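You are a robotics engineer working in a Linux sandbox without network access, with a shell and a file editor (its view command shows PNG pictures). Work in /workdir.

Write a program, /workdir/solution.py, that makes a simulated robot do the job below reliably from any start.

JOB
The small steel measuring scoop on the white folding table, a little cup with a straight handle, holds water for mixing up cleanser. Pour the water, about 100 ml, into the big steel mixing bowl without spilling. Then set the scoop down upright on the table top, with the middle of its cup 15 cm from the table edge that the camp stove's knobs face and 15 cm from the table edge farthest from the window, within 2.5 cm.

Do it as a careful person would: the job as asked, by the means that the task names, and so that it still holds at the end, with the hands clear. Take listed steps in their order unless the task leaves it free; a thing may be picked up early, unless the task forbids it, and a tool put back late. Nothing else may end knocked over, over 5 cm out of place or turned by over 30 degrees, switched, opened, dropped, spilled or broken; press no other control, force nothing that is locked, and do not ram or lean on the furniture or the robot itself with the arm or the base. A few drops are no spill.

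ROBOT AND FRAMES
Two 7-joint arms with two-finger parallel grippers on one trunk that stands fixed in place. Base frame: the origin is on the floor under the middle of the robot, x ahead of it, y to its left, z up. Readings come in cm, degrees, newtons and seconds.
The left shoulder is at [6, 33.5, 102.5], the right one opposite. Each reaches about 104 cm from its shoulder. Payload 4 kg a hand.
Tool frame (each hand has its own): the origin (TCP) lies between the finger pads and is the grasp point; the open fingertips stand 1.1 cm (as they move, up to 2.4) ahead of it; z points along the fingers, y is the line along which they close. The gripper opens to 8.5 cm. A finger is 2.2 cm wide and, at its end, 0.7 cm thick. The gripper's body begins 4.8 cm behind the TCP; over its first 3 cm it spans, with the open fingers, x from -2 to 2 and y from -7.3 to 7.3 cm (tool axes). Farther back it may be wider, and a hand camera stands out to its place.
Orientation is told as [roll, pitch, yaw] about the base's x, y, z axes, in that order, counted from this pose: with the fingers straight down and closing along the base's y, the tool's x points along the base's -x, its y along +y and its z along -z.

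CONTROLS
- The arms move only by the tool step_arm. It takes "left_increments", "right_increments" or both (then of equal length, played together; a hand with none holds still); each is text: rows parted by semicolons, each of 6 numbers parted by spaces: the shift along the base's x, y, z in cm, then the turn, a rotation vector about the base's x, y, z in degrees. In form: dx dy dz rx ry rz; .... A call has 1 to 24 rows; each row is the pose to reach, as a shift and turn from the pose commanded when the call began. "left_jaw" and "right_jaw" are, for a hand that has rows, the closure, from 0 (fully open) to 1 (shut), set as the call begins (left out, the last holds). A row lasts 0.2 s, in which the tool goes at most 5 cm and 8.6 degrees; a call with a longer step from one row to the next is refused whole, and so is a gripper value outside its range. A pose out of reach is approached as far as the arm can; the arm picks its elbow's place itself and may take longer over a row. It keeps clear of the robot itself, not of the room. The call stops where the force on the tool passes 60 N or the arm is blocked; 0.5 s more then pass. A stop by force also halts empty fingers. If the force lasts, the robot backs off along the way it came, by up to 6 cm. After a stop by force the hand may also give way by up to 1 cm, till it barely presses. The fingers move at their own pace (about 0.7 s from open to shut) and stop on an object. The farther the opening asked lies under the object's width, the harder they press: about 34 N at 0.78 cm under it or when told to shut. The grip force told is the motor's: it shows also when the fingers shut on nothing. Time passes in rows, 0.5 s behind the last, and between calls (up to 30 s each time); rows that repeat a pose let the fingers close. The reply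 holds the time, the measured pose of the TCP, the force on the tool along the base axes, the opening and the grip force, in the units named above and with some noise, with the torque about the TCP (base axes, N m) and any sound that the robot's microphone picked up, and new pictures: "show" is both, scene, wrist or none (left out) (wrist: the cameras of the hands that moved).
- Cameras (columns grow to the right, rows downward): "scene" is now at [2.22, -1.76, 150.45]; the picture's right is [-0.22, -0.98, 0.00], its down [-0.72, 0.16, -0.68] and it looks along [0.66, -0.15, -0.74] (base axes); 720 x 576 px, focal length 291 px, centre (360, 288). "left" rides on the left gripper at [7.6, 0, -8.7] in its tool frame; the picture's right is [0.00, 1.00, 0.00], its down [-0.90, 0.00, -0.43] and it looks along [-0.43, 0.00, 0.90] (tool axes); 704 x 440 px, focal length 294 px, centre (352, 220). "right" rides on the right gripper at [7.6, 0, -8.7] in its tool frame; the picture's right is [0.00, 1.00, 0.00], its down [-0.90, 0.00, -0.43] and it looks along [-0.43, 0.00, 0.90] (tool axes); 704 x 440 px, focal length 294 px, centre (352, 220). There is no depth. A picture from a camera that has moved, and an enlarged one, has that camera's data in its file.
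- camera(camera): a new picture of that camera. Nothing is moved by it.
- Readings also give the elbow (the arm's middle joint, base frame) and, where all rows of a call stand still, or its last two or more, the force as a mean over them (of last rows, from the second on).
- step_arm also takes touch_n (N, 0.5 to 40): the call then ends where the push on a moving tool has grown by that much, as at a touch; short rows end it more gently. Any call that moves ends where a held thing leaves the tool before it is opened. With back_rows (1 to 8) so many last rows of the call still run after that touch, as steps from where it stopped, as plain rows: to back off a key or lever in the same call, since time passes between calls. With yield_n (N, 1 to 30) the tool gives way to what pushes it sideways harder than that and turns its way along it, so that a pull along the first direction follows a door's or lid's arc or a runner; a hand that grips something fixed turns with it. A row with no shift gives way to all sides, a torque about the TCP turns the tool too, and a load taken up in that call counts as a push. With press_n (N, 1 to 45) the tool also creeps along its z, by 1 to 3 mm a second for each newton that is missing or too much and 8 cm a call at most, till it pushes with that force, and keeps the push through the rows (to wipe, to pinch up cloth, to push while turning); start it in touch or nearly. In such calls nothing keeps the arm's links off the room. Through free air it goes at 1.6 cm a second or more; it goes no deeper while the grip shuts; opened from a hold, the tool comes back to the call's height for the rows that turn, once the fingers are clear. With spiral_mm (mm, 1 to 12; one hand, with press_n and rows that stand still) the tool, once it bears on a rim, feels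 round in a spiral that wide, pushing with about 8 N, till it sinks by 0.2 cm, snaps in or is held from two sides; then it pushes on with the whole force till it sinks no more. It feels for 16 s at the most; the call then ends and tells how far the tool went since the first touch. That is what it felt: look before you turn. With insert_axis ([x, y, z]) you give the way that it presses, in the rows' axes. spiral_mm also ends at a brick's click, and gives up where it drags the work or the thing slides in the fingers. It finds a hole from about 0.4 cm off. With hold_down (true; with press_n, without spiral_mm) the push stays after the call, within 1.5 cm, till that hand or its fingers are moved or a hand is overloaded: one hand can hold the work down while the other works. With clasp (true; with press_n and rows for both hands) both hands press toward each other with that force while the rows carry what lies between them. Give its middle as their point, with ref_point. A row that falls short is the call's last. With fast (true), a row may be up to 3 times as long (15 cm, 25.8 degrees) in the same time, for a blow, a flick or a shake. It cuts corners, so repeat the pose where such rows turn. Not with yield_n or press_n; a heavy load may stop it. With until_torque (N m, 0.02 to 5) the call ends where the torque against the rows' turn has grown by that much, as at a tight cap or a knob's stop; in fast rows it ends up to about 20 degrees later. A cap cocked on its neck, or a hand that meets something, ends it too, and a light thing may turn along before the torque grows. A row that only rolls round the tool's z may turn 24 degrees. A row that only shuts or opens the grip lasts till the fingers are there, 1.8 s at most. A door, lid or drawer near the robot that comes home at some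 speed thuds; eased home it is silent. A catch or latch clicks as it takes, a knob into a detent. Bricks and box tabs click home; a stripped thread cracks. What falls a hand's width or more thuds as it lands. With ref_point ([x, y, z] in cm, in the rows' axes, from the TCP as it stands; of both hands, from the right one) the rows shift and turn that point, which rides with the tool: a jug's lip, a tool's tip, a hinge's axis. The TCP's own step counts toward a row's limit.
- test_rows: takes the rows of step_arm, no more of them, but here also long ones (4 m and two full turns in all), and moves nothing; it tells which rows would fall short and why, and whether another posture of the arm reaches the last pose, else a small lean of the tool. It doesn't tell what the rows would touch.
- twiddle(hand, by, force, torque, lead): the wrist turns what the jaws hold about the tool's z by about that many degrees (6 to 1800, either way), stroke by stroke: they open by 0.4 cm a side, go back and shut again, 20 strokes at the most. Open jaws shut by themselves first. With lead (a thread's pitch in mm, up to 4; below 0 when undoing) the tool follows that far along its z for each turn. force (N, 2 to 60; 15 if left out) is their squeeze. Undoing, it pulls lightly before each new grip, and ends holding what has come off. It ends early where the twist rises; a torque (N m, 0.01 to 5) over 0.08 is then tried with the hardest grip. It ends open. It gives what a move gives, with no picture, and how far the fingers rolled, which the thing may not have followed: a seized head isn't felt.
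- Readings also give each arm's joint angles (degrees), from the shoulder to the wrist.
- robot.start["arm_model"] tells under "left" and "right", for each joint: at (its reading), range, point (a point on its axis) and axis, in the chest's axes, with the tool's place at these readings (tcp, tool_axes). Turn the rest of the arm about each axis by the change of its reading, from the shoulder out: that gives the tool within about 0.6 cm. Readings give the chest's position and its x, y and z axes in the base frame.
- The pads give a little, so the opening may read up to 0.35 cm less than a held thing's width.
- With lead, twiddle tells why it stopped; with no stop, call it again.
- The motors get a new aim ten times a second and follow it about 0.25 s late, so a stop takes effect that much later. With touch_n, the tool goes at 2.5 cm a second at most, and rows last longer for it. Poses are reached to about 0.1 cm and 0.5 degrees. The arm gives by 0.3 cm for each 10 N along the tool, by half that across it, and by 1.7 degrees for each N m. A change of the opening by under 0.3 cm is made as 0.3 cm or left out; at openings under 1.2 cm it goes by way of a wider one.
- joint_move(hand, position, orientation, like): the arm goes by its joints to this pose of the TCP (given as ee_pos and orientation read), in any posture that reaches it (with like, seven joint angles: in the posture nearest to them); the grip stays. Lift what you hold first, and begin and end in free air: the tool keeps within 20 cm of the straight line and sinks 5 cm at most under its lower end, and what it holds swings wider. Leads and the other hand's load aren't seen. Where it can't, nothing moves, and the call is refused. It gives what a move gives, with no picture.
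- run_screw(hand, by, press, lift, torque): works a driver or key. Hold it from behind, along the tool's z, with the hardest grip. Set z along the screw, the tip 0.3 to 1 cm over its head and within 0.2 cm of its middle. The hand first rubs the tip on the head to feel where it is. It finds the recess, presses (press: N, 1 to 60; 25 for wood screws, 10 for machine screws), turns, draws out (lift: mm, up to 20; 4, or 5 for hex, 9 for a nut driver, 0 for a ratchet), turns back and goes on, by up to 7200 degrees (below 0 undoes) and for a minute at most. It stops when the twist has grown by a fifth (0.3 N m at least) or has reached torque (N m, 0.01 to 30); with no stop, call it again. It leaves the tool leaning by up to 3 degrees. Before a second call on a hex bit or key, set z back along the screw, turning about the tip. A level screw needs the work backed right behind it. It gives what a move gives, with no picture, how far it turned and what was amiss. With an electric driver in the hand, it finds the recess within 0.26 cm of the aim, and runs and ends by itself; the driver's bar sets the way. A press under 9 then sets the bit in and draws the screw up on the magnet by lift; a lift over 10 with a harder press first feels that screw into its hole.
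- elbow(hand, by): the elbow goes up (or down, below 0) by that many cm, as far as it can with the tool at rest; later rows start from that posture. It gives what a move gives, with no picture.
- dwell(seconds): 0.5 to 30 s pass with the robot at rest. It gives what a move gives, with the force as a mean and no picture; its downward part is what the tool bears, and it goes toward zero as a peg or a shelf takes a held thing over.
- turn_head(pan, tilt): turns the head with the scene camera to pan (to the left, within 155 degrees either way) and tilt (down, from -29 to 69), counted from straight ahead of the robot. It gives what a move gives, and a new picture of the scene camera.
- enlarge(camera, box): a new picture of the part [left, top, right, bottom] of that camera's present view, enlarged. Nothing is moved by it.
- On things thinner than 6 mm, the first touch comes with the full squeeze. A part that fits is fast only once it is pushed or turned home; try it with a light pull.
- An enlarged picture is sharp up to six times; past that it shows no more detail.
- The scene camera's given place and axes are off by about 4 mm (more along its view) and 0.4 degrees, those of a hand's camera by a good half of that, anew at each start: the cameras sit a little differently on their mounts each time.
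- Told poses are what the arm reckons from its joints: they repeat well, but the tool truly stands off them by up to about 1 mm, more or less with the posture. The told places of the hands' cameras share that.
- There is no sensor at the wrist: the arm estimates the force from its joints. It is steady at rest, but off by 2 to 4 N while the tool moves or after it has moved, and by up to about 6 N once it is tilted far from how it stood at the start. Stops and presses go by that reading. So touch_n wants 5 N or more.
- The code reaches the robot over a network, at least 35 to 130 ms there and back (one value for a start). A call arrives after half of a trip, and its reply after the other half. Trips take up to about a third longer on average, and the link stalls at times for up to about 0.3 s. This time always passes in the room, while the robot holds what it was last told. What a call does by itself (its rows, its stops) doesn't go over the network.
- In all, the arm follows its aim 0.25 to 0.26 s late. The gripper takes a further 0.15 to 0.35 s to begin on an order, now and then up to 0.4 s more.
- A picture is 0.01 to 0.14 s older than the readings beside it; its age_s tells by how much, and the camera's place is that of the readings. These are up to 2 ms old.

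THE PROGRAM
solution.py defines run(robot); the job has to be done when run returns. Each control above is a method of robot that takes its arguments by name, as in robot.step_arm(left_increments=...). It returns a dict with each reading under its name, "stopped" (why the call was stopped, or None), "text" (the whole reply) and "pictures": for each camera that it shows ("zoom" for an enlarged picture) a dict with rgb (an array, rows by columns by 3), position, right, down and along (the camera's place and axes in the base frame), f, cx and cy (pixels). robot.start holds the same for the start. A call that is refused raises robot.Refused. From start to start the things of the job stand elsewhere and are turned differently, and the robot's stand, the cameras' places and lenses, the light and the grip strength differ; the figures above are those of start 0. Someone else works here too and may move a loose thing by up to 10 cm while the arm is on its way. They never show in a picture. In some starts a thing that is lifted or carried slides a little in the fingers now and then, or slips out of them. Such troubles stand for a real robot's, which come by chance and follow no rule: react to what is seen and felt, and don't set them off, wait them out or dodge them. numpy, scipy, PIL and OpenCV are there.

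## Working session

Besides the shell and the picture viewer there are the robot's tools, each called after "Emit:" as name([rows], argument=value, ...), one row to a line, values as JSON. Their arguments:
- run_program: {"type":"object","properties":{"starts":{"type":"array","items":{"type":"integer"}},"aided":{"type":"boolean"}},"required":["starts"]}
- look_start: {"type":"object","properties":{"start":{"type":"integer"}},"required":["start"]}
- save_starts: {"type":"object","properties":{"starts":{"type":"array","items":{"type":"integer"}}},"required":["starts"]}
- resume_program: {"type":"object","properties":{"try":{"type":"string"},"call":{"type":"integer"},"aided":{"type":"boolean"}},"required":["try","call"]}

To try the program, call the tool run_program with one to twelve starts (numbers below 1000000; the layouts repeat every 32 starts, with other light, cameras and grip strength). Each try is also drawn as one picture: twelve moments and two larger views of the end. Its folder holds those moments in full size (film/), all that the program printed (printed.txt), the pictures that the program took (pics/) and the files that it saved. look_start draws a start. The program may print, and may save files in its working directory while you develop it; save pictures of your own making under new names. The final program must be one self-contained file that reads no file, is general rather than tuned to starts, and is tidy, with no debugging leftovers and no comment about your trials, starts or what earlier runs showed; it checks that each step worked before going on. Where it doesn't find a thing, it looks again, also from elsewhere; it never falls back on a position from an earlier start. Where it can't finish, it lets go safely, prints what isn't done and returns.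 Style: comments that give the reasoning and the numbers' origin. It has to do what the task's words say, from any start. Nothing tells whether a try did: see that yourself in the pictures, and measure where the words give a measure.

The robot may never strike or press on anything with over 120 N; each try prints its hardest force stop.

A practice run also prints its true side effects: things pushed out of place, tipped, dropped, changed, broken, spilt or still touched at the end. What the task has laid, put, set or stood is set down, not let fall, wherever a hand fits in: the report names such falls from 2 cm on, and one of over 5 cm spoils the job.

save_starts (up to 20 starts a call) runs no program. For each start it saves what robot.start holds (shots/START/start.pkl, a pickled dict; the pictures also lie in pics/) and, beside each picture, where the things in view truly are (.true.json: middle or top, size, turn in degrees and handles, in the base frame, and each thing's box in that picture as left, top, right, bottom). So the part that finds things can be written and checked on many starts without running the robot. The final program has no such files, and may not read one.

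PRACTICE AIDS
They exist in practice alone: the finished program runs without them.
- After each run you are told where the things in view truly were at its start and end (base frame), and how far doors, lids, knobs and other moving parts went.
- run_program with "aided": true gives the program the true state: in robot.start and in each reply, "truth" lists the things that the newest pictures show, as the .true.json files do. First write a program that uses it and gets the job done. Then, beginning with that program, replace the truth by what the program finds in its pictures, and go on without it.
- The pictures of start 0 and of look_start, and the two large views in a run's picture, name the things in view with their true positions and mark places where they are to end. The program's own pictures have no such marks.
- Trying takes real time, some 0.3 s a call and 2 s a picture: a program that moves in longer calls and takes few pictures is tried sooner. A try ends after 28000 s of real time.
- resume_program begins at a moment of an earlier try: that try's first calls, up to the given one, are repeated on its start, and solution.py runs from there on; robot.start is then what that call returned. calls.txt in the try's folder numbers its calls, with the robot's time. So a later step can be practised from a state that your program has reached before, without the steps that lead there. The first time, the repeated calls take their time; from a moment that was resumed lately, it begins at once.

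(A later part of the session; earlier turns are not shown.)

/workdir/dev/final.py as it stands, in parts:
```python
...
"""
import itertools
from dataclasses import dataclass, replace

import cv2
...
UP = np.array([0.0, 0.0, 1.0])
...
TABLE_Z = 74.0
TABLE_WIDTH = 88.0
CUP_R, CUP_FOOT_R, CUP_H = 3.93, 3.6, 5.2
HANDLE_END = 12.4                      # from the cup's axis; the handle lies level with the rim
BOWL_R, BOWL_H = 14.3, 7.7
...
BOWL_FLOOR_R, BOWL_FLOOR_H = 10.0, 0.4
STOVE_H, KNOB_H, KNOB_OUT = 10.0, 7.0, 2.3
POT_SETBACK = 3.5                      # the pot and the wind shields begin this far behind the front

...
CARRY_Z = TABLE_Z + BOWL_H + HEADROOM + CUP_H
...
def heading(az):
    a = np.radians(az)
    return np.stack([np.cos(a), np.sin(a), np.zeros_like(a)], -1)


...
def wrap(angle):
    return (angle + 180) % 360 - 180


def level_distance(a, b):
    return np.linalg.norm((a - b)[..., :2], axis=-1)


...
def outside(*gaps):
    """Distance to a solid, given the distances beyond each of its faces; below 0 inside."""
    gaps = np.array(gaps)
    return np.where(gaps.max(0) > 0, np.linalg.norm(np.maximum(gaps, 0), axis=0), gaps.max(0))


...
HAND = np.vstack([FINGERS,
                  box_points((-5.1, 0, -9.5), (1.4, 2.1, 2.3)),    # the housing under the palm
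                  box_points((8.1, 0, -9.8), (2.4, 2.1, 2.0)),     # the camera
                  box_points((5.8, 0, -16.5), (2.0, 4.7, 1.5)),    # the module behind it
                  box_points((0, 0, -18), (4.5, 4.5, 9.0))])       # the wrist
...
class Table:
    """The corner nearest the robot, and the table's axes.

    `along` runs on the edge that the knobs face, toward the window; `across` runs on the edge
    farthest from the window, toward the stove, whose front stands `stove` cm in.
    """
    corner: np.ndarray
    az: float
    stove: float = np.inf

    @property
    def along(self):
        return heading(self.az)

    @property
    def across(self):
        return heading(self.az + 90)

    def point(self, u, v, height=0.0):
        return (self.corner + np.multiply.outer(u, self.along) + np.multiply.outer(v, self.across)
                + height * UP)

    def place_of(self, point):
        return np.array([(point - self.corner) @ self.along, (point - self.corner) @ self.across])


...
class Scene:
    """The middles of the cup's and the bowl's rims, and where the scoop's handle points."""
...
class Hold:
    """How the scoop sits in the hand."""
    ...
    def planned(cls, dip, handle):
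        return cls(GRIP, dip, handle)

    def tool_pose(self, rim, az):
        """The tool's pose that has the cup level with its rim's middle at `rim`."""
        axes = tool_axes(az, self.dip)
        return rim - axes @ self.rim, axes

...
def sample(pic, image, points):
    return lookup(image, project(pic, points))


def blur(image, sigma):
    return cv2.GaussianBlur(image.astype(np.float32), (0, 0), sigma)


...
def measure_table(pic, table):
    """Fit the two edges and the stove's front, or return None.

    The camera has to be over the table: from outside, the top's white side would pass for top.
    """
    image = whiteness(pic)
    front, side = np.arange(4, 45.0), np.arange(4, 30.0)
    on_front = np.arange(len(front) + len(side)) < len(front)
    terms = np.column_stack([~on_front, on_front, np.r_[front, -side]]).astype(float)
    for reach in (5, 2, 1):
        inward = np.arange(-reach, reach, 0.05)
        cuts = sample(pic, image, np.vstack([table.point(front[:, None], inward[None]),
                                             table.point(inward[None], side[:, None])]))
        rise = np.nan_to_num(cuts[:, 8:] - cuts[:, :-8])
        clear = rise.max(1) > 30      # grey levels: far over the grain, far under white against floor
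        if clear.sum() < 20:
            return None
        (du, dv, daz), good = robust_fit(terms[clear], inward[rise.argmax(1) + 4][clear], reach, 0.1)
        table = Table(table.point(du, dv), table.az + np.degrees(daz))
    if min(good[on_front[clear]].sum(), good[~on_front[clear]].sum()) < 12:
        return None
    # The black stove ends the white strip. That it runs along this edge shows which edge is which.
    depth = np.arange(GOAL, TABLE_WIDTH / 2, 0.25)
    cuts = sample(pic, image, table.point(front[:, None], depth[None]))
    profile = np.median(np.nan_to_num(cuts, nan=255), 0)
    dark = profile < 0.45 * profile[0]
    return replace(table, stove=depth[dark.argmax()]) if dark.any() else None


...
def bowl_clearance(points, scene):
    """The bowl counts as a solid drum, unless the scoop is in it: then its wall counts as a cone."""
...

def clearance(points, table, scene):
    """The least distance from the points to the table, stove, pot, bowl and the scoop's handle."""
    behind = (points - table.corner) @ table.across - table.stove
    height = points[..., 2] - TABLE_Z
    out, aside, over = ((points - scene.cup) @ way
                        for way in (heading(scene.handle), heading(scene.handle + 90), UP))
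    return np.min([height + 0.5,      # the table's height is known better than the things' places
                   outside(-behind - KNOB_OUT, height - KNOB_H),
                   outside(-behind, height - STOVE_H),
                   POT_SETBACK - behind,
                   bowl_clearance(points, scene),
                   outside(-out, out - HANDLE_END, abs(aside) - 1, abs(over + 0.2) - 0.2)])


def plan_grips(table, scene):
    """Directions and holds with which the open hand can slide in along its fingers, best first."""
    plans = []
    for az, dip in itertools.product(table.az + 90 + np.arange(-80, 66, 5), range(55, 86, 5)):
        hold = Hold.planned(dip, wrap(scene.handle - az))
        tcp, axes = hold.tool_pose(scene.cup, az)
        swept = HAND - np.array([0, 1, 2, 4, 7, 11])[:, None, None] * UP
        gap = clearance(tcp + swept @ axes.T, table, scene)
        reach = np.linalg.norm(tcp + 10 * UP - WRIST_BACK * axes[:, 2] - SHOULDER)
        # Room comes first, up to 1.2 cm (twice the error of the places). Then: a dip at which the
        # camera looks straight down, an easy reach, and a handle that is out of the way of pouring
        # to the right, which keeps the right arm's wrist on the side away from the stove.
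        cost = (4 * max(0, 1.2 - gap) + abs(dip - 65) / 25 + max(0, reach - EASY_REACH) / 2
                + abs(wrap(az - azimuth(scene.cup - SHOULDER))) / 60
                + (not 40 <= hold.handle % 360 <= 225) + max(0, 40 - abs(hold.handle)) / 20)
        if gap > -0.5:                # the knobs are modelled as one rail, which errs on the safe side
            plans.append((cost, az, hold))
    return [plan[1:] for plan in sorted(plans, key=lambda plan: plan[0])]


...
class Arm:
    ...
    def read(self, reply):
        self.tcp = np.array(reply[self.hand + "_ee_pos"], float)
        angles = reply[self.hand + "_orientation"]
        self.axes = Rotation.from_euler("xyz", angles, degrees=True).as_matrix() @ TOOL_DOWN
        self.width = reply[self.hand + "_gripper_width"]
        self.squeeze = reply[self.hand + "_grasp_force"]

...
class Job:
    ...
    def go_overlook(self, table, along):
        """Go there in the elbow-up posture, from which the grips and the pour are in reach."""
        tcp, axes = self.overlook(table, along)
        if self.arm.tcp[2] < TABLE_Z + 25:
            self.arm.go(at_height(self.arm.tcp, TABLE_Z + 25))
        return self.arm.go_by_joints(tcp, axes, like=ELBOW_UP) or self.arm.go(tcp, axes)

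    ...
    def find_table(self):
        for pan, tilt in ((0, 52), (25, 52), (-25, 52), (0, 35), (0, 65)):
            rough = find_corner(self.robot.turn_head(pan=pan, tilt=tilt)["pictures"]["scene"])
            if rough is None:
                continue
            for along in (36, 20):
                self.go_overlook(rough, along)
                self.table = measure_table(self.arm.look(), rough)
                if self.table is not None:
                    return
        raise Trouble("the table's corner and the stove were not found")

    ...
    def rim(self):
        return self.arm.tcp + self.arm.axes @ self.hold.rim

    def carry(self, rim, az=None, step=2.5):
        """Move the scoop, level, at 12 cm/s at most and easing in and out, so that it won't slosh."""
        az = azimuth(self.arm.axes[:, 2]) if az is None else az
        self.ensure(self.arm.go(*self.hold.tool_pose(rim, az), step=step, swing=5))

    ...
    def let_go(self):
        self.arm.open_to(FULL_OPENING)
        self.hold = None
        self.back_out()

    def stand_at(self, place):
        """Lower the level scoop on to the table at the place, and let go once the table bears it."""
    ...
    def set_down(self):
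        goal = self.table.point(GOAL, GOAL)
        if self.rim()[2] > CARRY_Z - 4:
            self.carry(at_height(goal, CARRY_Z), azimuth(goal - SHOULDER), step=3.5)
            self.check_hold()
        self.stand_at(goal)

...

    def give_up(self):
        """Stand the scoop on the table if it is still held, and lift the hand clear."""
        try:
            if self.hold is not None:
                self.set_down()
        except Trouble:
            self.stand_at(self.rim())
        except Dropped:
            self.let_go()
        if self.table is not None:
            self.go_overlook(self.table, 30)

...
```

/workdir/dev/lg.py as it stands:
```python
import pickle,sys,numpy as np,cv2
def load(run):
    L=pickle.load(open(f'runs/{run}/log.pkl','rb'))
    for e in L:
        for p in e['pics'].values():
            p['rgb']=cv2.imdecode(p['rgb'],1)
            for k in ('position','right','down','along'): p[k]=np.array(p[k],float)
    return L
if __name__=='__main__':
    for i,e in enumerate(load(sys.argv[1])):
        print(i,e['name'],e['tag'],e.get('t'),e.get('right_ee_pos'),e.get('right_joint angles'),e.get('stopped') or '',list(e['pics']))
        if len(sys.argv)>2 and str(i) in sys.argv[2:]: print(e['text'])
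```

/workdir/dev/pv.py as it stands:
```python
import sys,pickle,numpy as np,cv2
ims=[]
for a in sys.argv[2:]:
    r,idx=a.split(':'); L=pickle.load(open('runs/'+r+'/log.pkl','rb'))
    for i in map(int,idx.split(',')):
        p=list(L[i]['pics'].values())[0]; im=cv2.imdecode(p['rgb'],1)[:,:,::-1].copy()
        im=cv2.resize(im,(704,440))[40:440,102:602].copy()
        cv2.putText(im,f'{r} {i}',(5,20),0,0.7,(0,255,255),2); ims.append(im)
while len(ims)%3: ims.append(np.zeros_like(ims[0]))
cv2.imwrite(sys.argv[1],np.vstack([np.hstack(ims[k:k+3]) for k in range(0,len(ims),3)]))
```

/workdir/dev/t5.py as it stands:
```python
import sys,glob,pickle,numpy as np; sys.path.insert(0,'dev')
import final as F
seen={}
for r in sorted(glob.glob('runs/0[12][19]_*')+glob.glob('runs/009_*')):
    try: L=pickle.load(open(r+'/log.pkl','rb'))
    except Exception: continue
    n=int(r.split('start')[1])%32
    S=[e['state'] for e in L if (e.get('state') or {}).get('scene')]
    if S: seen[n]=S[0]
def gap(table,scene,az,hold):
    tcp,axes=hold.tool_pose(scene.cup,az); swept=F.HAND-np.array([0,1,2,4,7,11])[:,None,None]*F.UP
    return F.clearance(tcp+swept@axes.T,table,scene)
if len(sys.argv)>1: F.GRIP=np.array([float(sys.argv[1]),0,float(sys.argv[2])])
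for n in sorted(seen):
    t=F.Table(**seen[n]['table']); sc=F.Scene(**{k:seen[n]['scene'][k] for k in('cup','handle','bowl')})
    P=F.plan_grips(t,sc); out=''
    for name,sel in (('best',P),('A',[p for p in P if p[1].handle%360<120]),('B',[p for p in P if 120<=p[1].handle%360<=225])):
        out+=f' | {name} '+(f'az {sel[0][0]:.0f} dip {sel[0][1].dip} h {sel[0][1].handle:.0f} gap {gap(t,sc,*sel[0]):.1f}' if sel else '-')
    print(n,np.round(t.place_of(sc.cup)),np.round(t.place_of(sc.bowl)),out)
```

```bash
cd /workdir; cat > dev/t6.py <<'EOF'
import sys,pickle,itertools,numpy as np; sys.path.insert(0,'dev')
from final import *
L=pickle.load(open('runs/'+sys.argv[1]+'/log.pkl','rb'))
S=[e['state'] for e in L if (e.get('state') or {}).get('scene')][0]
t=Table(**S['table']); sc=Scene(**S['scene'])
print(t, t.place_of(sc.cup), sc.handle)
for e in L:
    if e['T']['left burner knob']: print(e['T']['left burner knob'], t.place_of(np.array(e['T']['left burner knob']['centre']))); break
def parts(points):
    behind = (points - t.corner) @ t.across - t.stove
    height = points[..., 2] - TABLE_Z
    out, aside, over = ((points - sc.cup) @ way for way in (heading(sc.handle), heading(sc.handle + 90), UP))
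    return [x.min() for x in (outside(-behind - KNOB_OUT, height - KNOB_H),outside(-behind, height - STOVE_H),POT_SETBACK - behind,bowl_clearance(points, sc),outside(-out, out - HANDLE_END, abs(aside) - 1, abs(over + 0.2) - 0.2))]
for az,dip in itertools.product(t.az + 90 + np.arange(-80, 66, 5), range(55, 86, 10)):
    hold=Hold.planned(dip, wrap(sc.handle - az)); tcp,axes=hold.tool_pose(sc.cup,az)
    swept = HAND - np.array([0, 1, 2, 4, 7, 11])[:, None, None] * UP
    g=parts(tcp+swept@axes.T)
    if min(g)>-2.2 and g[-1]>0: print(round(az),dip,round(hold.handle),'rail stove pot bowl handle',np.round(g,1))
EOF
python3 dev/t6.py 028_start72; python3 dev/pv.py /tmp/a.png 028_start72:5,6,9,11,17,23
```

```text
Table(corner=array([31.17130212, 10.3755865 , 74.        ]), az=np.float64(-45.183444747877836), stove=np.float64(33.0)) [33.37643625 27.43158599] 135.0
{'name': 'left burner knob', 'centre': [71.8, 15.4, 78.8], 'handles': [[71.3, 14.9, 78.8]], 'moves': 'turns', 'axis': [-0.71, -0.71, 0.0], 'pivot': [72.5, 16.1, 78.8], 'now': 0.0, 'shut_open': [0.0, 160.0]} [25.07254551 32.36206551]
-20 65 155 rail stove pot bowl handle [-2.2 -1.1  2.4 12.3  1.5]
-20 75 155 rail stove pot bowl handle [-2.1 -1.3  2.2 12.1  1.6]
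-20 85 155 rail stove pot bowl handle [-2.1 -1.4  2.1 11.9  1.8]
-15 55 150 rail stove pot bowl handle [-2.  -0.7  2.8 12.1  0.9]
-15 65 150 rail stove pot bowl handle [-2.  -0.8  2.7 11.9  1.1]
-15 75 150 rail stove pot bowl handle [-2.1 -1.   2.5 11.7  1.3]
-15 85 150 rail stove pot bowl handle [-2.  -1.2  2.2 11.5  1.4]
-10 55 145 rail stove pot bowl handle [-2.  -0.3  3.2 11.7  0.4]
-10 65 145 rail stove pot bowl handle [-1.8 -0.5  3.  11.5  0.6]
-10 75 145 rail stove pot bowl handle [-1.8 -0.7  2.8 11.4  0.9]
-10 85 145 rail stove pot bowl handle [-1.8 -0.9  2.  11.2  1. ]
-5 55 140 rail stove pot bowl handle [-1.8  0.1  3.6 11.4  0. ]
-5 65 140 rail stove pot bowl handle [-1.6 -0.1  3.4 11.2  0.2]
-5 75 140 rail stove pot bowl handle [-1.6 -0.3  2.5 11.1  0.5]
-5 85 140 rail stove pot bowl handle [-1.6 -0.5  1.7 11.   0.7]
0 75 135 rail stove pot bowl handle [-1.4  0.1  2.1 10.9  0.1]
0 85 135 rail stove pot bowl handle [-1.5 -0.2  1.2 10.8  0.3]
65 65 70 rail stove pot bowl handle [0.2 2.5 2.5 9.1 0. ]
65 75 70 rail stove pot bowl handle [ 0.3  2.3  1.1 10.1  0.1]
65 85 70 rail stove pot bowl handle [ 0.   1.3 -0.1 11.   0.1]
70 55 65 rail stove pot bowl handle [-0.6  1.7  4.   7.6  0.2]
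70 65 65 rail stove pot bowl handle [-0.2  2.1  2.5  8.9  0.3]
70 75 65 rail stove pot bowl handle [-0.1  2.   1.2 10.   0.4]
70 85 65 rail stove pot bowl handle [-0.3  1.3  0.  10.7  0.4]
75 55 60 rail stove pot bowl handle [-0.9  1.4  4.1  7.   0.5]
75 65 60 rail stove pot bowl handle [-0.5  1.8  2.6  8.5  0.6]
75 75 60 rail stove pot bowl handle [-0.5  1.5  1.3  9.6  0.8]
75 85 60 rail stove pot bowl handle [-0.6  1.2  0.2 10.4  0.7]
80 55 55 rail stove pot bowl handle [-1.2  1.1  4.1  6.5  0.8]
80 65 55 rail stove pot bowl handle [-0.8  1.2  2.7  8.1  0.9]
80 75 55 rail stove pot bowl handle [-0.9  1.   1.5  9.3  1.1]
80 85 55 rail stove pot bowl handle [-1.   0.7  0.5 10.2  1.1]
85 55 50 rail stove pot bowl handle [-1.5  0.8  4.2  6.1  1.1]
85 65 50 rail stove pot bowl handle [-1.1  0.7  2.9  7.8  1.3]
85 75 50 rail stove pot bowl handle [-1.1  0.5  1.8  9.1  1.4]
85 85 50 rail stove pot bowl handle [-1.1  0.3  0.8 10.1  1.4]
90 55 45 rail stove pot bowl handle [-1.7  0.5  4.   5.8  1.4]
90 65 45 rail stove pot bowl handle [-1.4  0.3  3.2  7.6  1.6]
90 75 45 rail stove pot bowl handle [-1.4  0.1  2.1  9.   1.7]
90 85 45 rail stove pot bowl handle [-1.5 -0.2  1.2 10.   1.7]
95 55 40 rail stove pot bowl handle [-1.8  0.1  3.6  5.7  1.7]
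95 65 40 rail stove pot bowl handle [-1.6 -0.1  3.4  7.6  1.9]
95 75 40 rail stove pot bowl handle [-1.6 -0.3  2.5  9.   2. ]
95 85 40 rail stove pot bowl handle [-1.6 -0.5  1.7 10.   2. ]
100 55 35 rail stove pot bowl handle [-2.  -0.3  3.2  5.7  2. ]
100 65 35 rail stove pot bowl handle [-1.8 -0.5  3.   7.7  2.1]
100 75 35 rail stove pot bowl handle [-1.8 -0.7  2.8  9.1  2.2]
100 85 35 rail stove pot bowl handle [-1.8 -0.9  2.  10.2  2.2]
105 55 30 rail stove pot bowl handle [-2.  -0.7  2.8  5.8  2.3]
105 65 30 rail stove pot bowl handle [-2.  -0.8  2.7  7.8  2.4]
105 75 30 rail stove pot bowl handle [-2.1 -1.   2.5  9.3  2.5]
105 85 30 rail stove pot bowl handle [-2.  -1.2  2.2 10.3  2.5]
110 65 25 rail stove pot bowl handle [-2.2 -1.1  2.4  7.7  2.6]
110 75 25 rail stove pot bowl handle [-2.1 -1.3  2.2  9.2  2.7]
110 85 25 rail stove pot bowl handle [-2.1 -1.4  2.1 10.2  2.7]
```

View /tmp/a.png

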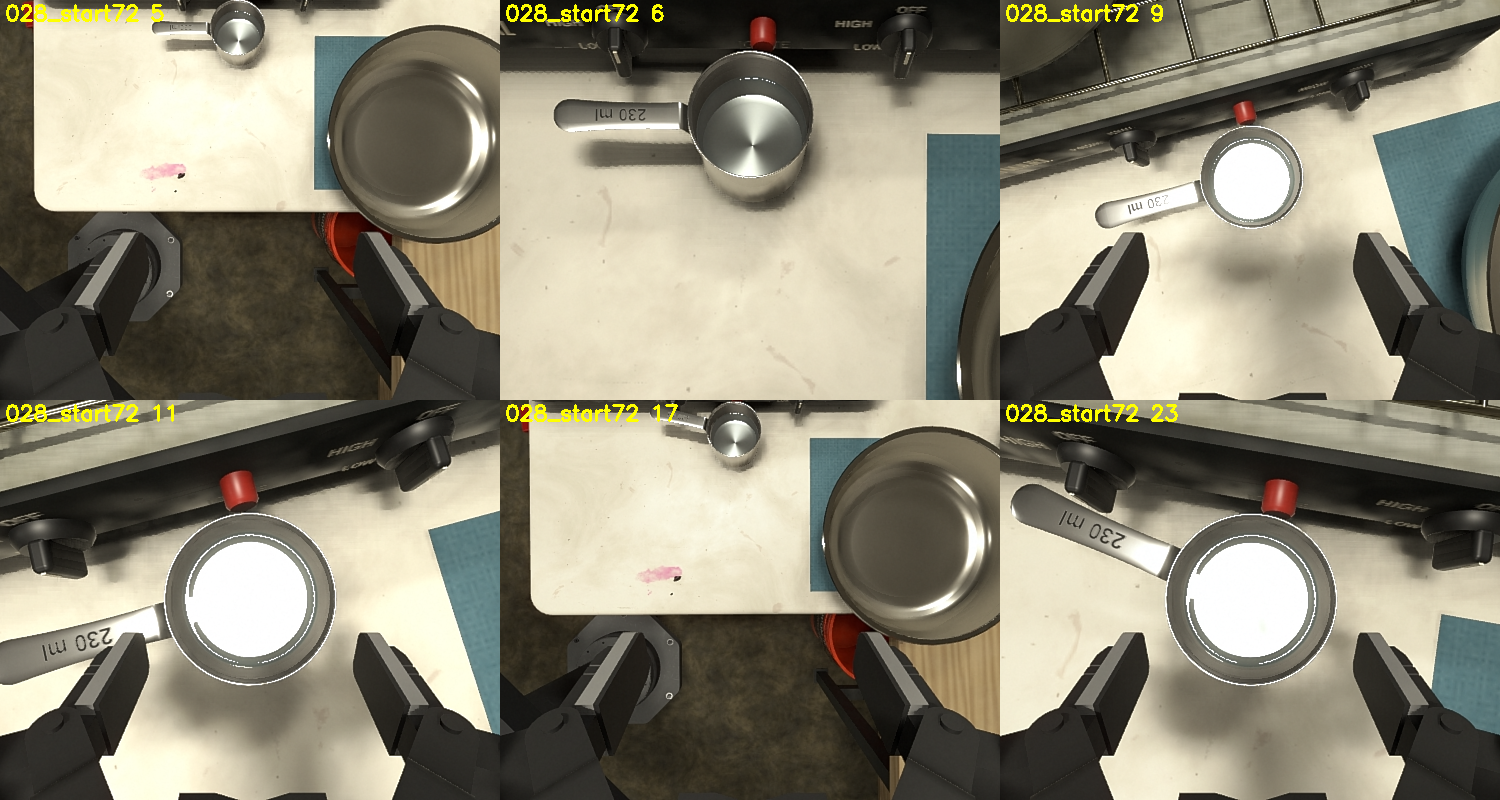

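```bash
cd /workdir; python3 - <<'EOF'
p='dev/final.py'; s=open(p).read()
def rep(a,b):
    global s
    assert s.count(a)==1,(s.count(a),a)
    s=s.replace(a,b)
rep('''    """The least distance from the points to the table, stove, pot, bowl and the scoop's handle."""
''','''    """The least distance from the points to the table, stove, pot, bowl and the scoop's handle.

    The knobs count as one rail, and the handle as a block down to the table. The table's height
    is well known and the rail is mostly air, so each of them is granted 0.5 cm.
    """
''')
rep('''    return np.min([height + 0.5,      # the table's height is known better than the things' places
                   outside(-behind - KNOB_OUT, height - KNOB_H),
''','''    return np.min([height + 0.5,
                   outside(-behind - KNOB_OUT, height - KNOB_H) + 0.5,
''')
rep('''abs(aside) - 1, abs(over + 0.2) - 0.2)])''','''abs(aside) - 1, over)])''')
rep('''        if gap > -0.5:                # the knobs are modelled as one rail, which errs on the safe side
''','''        if gap > 0:
''')
open(p,'w').write(s)
EOF
python3 dev/t5.py
```

```text
0 [38. 16.] [61. 11.]  | best az -20 dip 65 h 155 gap 1.5 | A az 90 dip 75 h 45 gap 1.3 | B az -20 dip 65 h 155 gap 1.5
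1 [28. 23.] [58. 16.]  | best az -20 dip 65 h 155 gap 1.2 | A az 95 dip 60 h 40 gap 1.1 | B az -20 dip 65 h 155 gap 1.2
2 [17.  8.] [54. 14.]  | best az 95 dip 65 h 40 gap 1.3 | A az 95 dip 65 h 40 gap 1.3 | B az -20 dip 65 h 155 gap 1.5
3 [24. 14.] [61. 11.]  | best az -20 dip 65 h 155 gap 1.5 | A az 90 dip 70 h 45 gap 1.2 | B az -20 dip 65 h 155 gap 1.5
4 [24. 12.] [53. 11.]  | best az -20 dip 65 h 155 gap 1.5 | A az 90 dip 75 h 45 gap 1.3 | B az -20 dip 65 h 155 gap 1.5
5 [16.  8.] [50. 12.]  | best az 95 dip 65 h 40 gap 1.3 | A az 95 dip 65 h 40 gap 1.3 | B az -20 dip 65 h 155 gap 1.5
6 [34. 12.] [57. 13.]  | best az -20 dip 65 h 154 gap 1.4 | A az 90 dip 85 h 44 gap 1.3 | B az -20 dip 65 h 154 gap 1.4
7 [41.  4.] [60. 12.]  | best az -20 dip 65 h 154 gap 1.4 | A - | B az -20 dip 65 h 154 gap 1.4
8 [33. 27.] [62. 12.]  | best az 75 dip 75 h 61 gap 0.0 | A az 75 dip 75 h 61 gap 0.0 | B -
9 [37. 11.] [60. 15.]  | best az -20 dip 65 h 155 gap 1.5 | A az 105 dip 80 h 30 gap 1.3 | B az -20 dip 65 h 155 gap 1.5
10 [40. 23.] [62. 12.]  | best az -20 dip 65 h 155 gap 1.5 | A az 90 dip 75 h 45 gap 1.3 | B az -20 dip 65 h 155 gap 1.5
11 [22. 16.] [56. 12.]  | best az -20 dip 65 h 155 gap 1.4 | A az 90 dip 70 h 45 gap 1.2 | B az -20 dip 65 h 155 gap 1.4
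12 [37. 17.] [60. 12.]  | best az -20 dip 65 h 155 gap 1.5 | A az 90 dip 75 h 45 gap 1.3 | B az -20 dip 65 h 155 gap 1.5
13 [41.  7.] [61. 12.]  | best az -20 dip 65 h 155 gap 1.5 | A - | B az -20 dip 65 h 155 gap 1.5
14 [33. 22.] [54. 14.]  | best az -20 dip 65 h 155 gap 1.4 | A az 85 dip 80 h 50 gap 1.2 | B az -20 dip 65 h 155 gap 1.4
15 [38. 16.] [61. 12.]  | best az -15 dip 65 h 151 gap 1.1 | A az 90 dip 70 h 46 gap 1.1 | B az -15 dip 65 h 151 gap 1.1
16 [34. 11.] [61. 12.]  | best az -20 dip 65 h 155 gap 1.4 | A az 90 dip 70 h 45 gap 1.2 | B az -20 dip 65 h 155 gap 1.4
17 [25. 25.] [60. 12.]  | best az 85 dip 80 h 50 gap 1.1 | A az 85 dip 80 h 50 gap 1.1 | B az -10 dip 60 h 145 gap 0.5
18 [13.  7.] [54. 13.]  | best az -20 dip 65 h 155 gap 1.5 | A az 90 dip 70 h 45 gap 1.2 | B az -20 dip 65 h 155 gap 1.5
19 [27. 18.] [61. 12.]  | best az -20 dip 65 h 154 gap 1.4 | A az 90 dip 70 h 44 gap 1.2 | B az -20 dip 65 h 154 gap 1.4
```

```bash
cd /workdir; python3 - <<'EOF'
p='dev/final.py'; s=open(p).read()
def rep(a,b):
    global s
    assert s.count(a)==1,(s.count(a),a)
    s=s.replace(a,b)
a=s.index('def clearance(points'); b=s.index('def plan_grips')
s=s[:a]+'''def clearance(points, table, scene):
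    """The least distance from the points to the table, stove, pot, bowl and the scoop's handle."""
    behind = (points - table.corner) @ table.across - table.stove
    from_igniter = abs((points - table.corner) @ table.along - table.igniter)
    beside_controls = np.minimum(from_igniter - IGNITER_R, abs(from_igniter - KNOB_PITCH) - KNOB_R)
    height = points[..., 2] - TABLE_Z
    out, aside, over = ((points - scene.cup) @ way
                        for way in (heading(scene.handle), heading(scene.handle + 90), UP))
    return np.min([height + 0.5,      # the table's height is known better than the things' places
                   outside(-behind - KNOB_OUT, height - KNOB_H, beside_controls),
                   outside(-behind, height - STOVE_H),
                   POT_SETBACK - behind,
                   bowl_clearance(points, scene),
                   outside(-out, out - HANDLE_END, abs(aside) - 1, abs(over + 0.2) - 0.2)])


'''+s[b:]
rep('''        if gap > 0:
''','''        if gap > 0.25:                # half the spacing of the hand's points
''')
rep('''STOVE_H, KNOB_H, KNOB_OUT = 10.0, 7.0, 2.3
''','''STOVE_H, KNOB_H, KNOB_OUT, KNOB_R = 10.0, 7.0, 2.3, 2.1
IGNITER_H, IGNITER_R = 5.2, 0.8
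KNOB_PITCH = 9.1                       # a knob sits this far to either side of the igniter
''')
rep('''    farthest from the window, toward the stove, whose front stands `stove` cm in.
''','''    farthest from the window, toward the stove. Its front stands `stove` cm in, and its igniter
    `igniter` cm along.
''')
rep('''    stove: float = np.inf
''','''    stove: float = np.nan
    igniter: float = np.nan
''')
rep('''    return replace(table, stove=depth[dark.argmax()]) if dark.any() else None
''','''    if not dark.any():
        return None
    stove = depth[dark.argmax()]
    # The igniter is the one red thing on the stove's front, and it tells where the knobs are.
    along = np.arange(0, TABLE_WIDTH, 0.2)
    rgb = sample(pic, blur(pic["rgb"], 1.5), table.point(along[None], stove - 0.7, IGNITER_H))[0]
    return replace(table, stove=stove, igniter=along[np.nanargmax(rgb[:, 0] - 1.5 * rgb[:, 1])])
''')
open(p,'w').write(s)
EOF
cat > dev/t7.py <<'EOF'
import sys,glob,pickle,numpy as np; sys.path.insert(0,'dev')
import final as F
from lg import load
out={}
for r in sorted(glob.glob('runs/019*')+glob.glob('runs/021*')+glob.glob('runs/028*')):
    L=load(r[5:]); n=int(r.split('start')[1])
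    pic=[e for e in L if e['name']=='camera'][0]['pics']['right']
    S=[e['state'] for e in L if (e.get('state') or {}).get('scene')][0]
    t=F.measure_table(pic,F.Table(S['table']['corner'],S['table']['az']))
    K=[e['T']['left burner knob'] for e in L if e['T']['left burner knob']][0]
    along=np.arange(0,88,.2); rgb=F.sample(pic,F.blur(pic['rgb'],1.5),t.point(along[None],t.stove-.7,5.2))[0]; red=rgb[:,0]-1.5*rgb[:,1]
    print(n,round(t.igniter,1),'knob+9.1',round(t.place_of(np.array(K['centre']))[0]+9.1,1),'red',round(np.nanmax(red)),'next',round(np.nanmax(red[abs(along-t.igniter)>2.5])))
    out[n%32]=(t,S['scene'])
pickle.dump(out,open('dev/layouts.pkl','wb'))
EOF
python3 dev/t7.py
```

```text
13 34.2 knob+9.1 34.0 red 67 next -11
32 34.6 knob+9.1 34.2 red 68 next -7
33 34.4 knob+9.1 33.9 red 70 next -8
34 34.4 knob+9.1 34.0 red 60 next -5
35 34.8 knob+9.1 34.6 red 50 next -3
36 34.6 knob+9.1 34.6 red 71 next -6
37 34.6 knob+9.1 34.3 red 74 next -10
38 34.2 knob+9.1 34.0 red 73 next -11
39 34.2 knob+9.1 33.6 red 73 next -4
4 34.2 knob+9.1 33.7 red 66 next -10
45 34.6 knob+9.1 34.1 red 67 next -8
6 34.4 knob+9.1 34.1 red 66 next -11
40 34.6 knob+9.1 34.3 red 75 next -8
41 34.4 knob+9.1 34.0 red 66 next -12
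42 34.6 knob+9.1 34.2 red 64 next -6
43 34.6 knob+9.1 34.2 red 69 next -9
44 34.2 knob+9.1 33.3 red 54 next -8
46 34.4 knob+9.1 34.1 red 76 next -7
47 34.0 knob+9.1 33.7 red 57 next -7
48 34.4 knob+9.1 33.7 red 61 next -8
49 34.4 knob+9.1 34.4 red 59 next -7
50 34.6 knob+9.1 34.1 red 67 next -7
51 34.4 knob+9.1 34.1 red 75 next -9
64 34.4 knob+9.1 34.2 red 61 next -10
65 34.6 knob+9.1 34.7 red 72 next -6
66 34.6 knob+9.1 34.6 red 61 next -6
67 34.8 knob+9.1 34.4 red 86 next -10
68 33.4 knob+9.1 34.0 red 64 next -9
69 34.2 knob+9.1 33.9 red 105 next 1
70 34.4 knob+9.1 33.9 red 70 next -6
71 34.8 knob+9.1 34.4 red 72 next -9
72 34.6 knob+9.1 34.2 red 64 next -6
73 34.6 knob+9.1 34.3 red 60 next -10
74 34.6 knob+9.1 34.3 red 57 next -5
81 34.8 knob+9.1 34.1 red 68 next -6
82 34.6 knob+9.1 33.9 red 72 next -10
```

```bash
cd /workdir; python3 - <<'EOF'
s=open('dev/t5.py').read()
s=s.replace("t=F.Table(**seen[n]['table']);","t=F.Table(**{'igniter':34.4,**seen[n]['table']});")
open('dev/t5.py','w').write(s)
EOF
python3 dev/t5.py; cat > dev/t8.py <<'EOF'
# map of best gaps over cup places
import sys,numpy as np; sys.path.insert(0,'dev')
from final import *
from multiprocessing import Pool
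t=Table(np.array([28.3,14.2,74]),-45.,33.,34.2)
def one(a):
    u,v=a; sc=Scene(t.point(u,v,CUP_H),135.,t.point(58.,13.,BOWL_H))
    if level_distance(sc.cup,sc.bowl)<17.5: return '      .     '
    P=plan_grips(t,sc)
    if not P: return '    none    '
    az,h=P[0]; tcp,axes=h.tool_pose(sc.cup,az); g=clearance(tcp+(HAND-np.array([0,1,2,4,7,11])[:,None,None]*UP)@axes.T,t,sc)
    return f'{az:4.0f}/{h.dip} {g:3.1f} '
U=[12,17,22,26,30,33,36,39,42,45]; V=[28,27,26,25,23,18,10,4]
with Pool(2) as p: R=p.map(one,[(u,v) for v in V for u in U])
print('   '+''.join(f'{u:8d}    ' for u in U))
for i,v in enumerate(V): print(f'{v:2d} '+''.join(R[i*len(U):(i+1)*len(U)]))
EOF
python3 dev/t8.py
```

```text
0 [38. 16.] [61. 11.]  | best az -20 dip 65 h 155 gap 1.5 | A az 85 dip 65 h 50 gap 1.2 | B az -20 dip 65 h 155 gap 1.5
1 [28. 23.] [58. 16.]  | best az 85 dip 60 h 50 gap 1.2 | A az 85 dip 60 h 50 gap 1.2 | B az -15 dip 65 h 150 gap 1.0
2 [17.  8.] [54. 14.]  | best az 85 dip 65 h 50 gap 1.3 | A az 85 dip 65 h 50 gap 1.3 | B az -20 dip 65 h 155 gap 1.5
3 [24. 14.] [61. 11.]  | best az 85 dip 65 h 50 gap 1.3 | A az 85 dip 65 h 50 gap 1.3 | B az -20 dip 65 h 155 gap 1.5
4 [24. 12.] [53. 11.]  | best az 85 dip 65 h 50 gap 1.3 | A az 85 dip 65 h 50 gap 1.3 | B az -20 dip 65 h 155 gap 1.5
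5 [16.  8.] [50. 12.]  | best az 85 dip 65 h 50 gap 1.3 | A az 85 dip 65 h 50 gap 1.3 | B az -20 dip 65 h 155 gap 1.5
6 [34. 12.] [57. 13.]  | best az -20 dip 65 h 154 gap 1.4 | A az 90 dip 85 h 44 gap 1.3 | B az -20 dip 65 h 154 gap 1.4
7 [41.  4.] [60. 12.]  | best az -20 dip 65 h 154 gap 1.4 | A - | B az -20 dip 65 h 154 gap 1.4
8 [33. 27.] [62. 12.]  | best az 80 dip 65 h 56 gap 0.8 | A az 80 dip 65 h 56 gap 0.8 | B -
9 [37. 11.] [60. 15.]  | best az -20 dip 65 h 155 gap 1.5 | A az 105 dip 80 h 30 gap 1.3 | B az -20 dip 65 h 155 gap 1.5
10 [40. 23.] [62. 12.]  | best az -20 dip 65 h 155 gap 1.5 | A az 85 dip 75 h 50 gap 1.4 | B az -20 dip 65 h 155 gap 1.5
11 [22. 16.] [56. 12.]  | best az 85 dip 65 h 50 gap 1.3 | A az 85 dip 65 h 50 gap 1.3 | B az -20 dip 65 h 155 gap 1.4
12 [37. 17.] [60. 12.]  | best az -20 dip 65 h 155 gap 1.5 | A az 85 dip 65 h 50 gap 1.1 | B az -20 dip 65 h 155 gap 1.5
13 [41.  7.] [61. 12.]  | best az -20 dip 65 h 155 gap 1.5 | A - | B az -20 dip 65 h 155 gap 1.5
14 [33. 22.] [54. 14.]  | best az -20 dip 65 h 155 gap 1.4 | A az 80 dip 75 h 55 gap 1.1 | B az -20 dip 65 h 155 gap 1.4
15 [38. 16.] [61. 12.]  | best az -15 dip 65 h 151 gap 1.1 | A az 85 dip 65 h 51 gap 1.2 | B az -15 dip 65 h 151 gap 1.1
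16 [34. 11.] [61. 12.]  | best az -20 dip 65 h 155 gap 1.4 | A az 85 dip 65 h 50 gap 1.3 | B az -20 dip 65 h 155 gap 1.4
17 [25. 25.] [60. 12.]  | best az 85 dip 65 h 50 gap 1.3 | A az 85 dip 65 h 50 gap 1.3 | B az -10 dip 80 h 145 gap 1.0
18 [13.  7.] [54. 13.]  | best az 85 dip 65 h 50 gap 1.3 | A az 85 dip 65 h 50 gap 1.3 | B az -20 dip 65 h 155 gap 1.5
19 [27. 18.] [61. 12.]  | best az 85 dip 65 h 49 gap 1.3 | A az 85 dip 65 h 49 gap 1.3 | B az -20 dip 65 h 154 gap 1.4
         12          17          22          26          30          33          36          39          42          45    
28   80/60 0.7     none        none      75/60 0.6     none      75/55 0.5     none        none        none      70/75 0.4 
27   85/60 1.2   70/65 0.3   70/70 0.4   80/60 0.9   70/70 0.4   75/55 0.5   70/60 0.3   70/70 0.3   75/80 0.8   80/80 1.1 
26   85/65 1.3   75/65 0.6   75/65 0.6   85/60 1.1   75/60 0.6   80/60 0.9   75/55 0.5   70/70 0.4   80/80 1.1   90/80 1.1 
25   85/65 1.3   95/60 1.2   85/60 1.1   85/60 1.2   85/55 1.1   85/55 1.1   80/60 0.9   80/80 1.0   80/80 1.1   90/85 0.6 
23   85/65 1.3   85/65 1.3   85/65 1.3   85/65 1.3   85/65 1.3   85/60 1.2  -20/60 1.1  -20/65 1.5   95/85 1.3       .     
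18   85/65 1.3   85/65 1.3   85/65 1.3   85/65 1.3   85/65 1.3  -20/65 1.5  -20/65 1.5  -20/65 1.3       .           .     
10   85/65 1.3   85/65 1.3   85/65 1.3   85/65 1.3   85/65 1.3  -20/65 1.5  -20/65 1.5  -20/65 1.5       .           .     
 4   85/65 1.3   85/65 1.3   85/65 1.3   85/65 1.3  -20/65 1.5  -20/65 1.5  -20/65 1.5  -20/65 1.5  -20/65 1.5       .     
```

```bash
cd /workdir; python3 - <<'EOF'
p='dev/final.py'; s=open(p).read()
def rep(a,b):
    global s
    assert s.count(a)==1,(s.count(a),a)
    s=s.replace(a,b)
a=s.index('    def give_up(self):'); b=s.index('        if self.table is not None:\n            self.go_overlook(self.table, 30)')
s=s[:a]+'''    def give_up(self):
        """Stand a held scoop on its spot, or else right where it is, and lift the hand clear."""
        try:
            if self.hold is not None and self.is_aloft():
                with suppress(Trouble):
                    self.set_down()
            if self.hold is not None:
                self.stand_at(self.rim())
        except Dropped:
            self.let_go()
'''+s[b:]
rep('''        if self.rim()[2] > CARRY_Z - 4:
''','''        if self.is_aloft():
''')
rep('''    def carry(self, rim''','''    def is_aloft(self):
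        return self.rim()[2] > TABLE_Z + BOWL_H + 2

    def carry(self, rim''')
rep('''import itertools
''','''import itertools
from contextlib import suppress
''')
open(p,'w').write(s)
EOF
cat dev/final.py dev/wrap.py > solution.py
```

```text
(no output)
```

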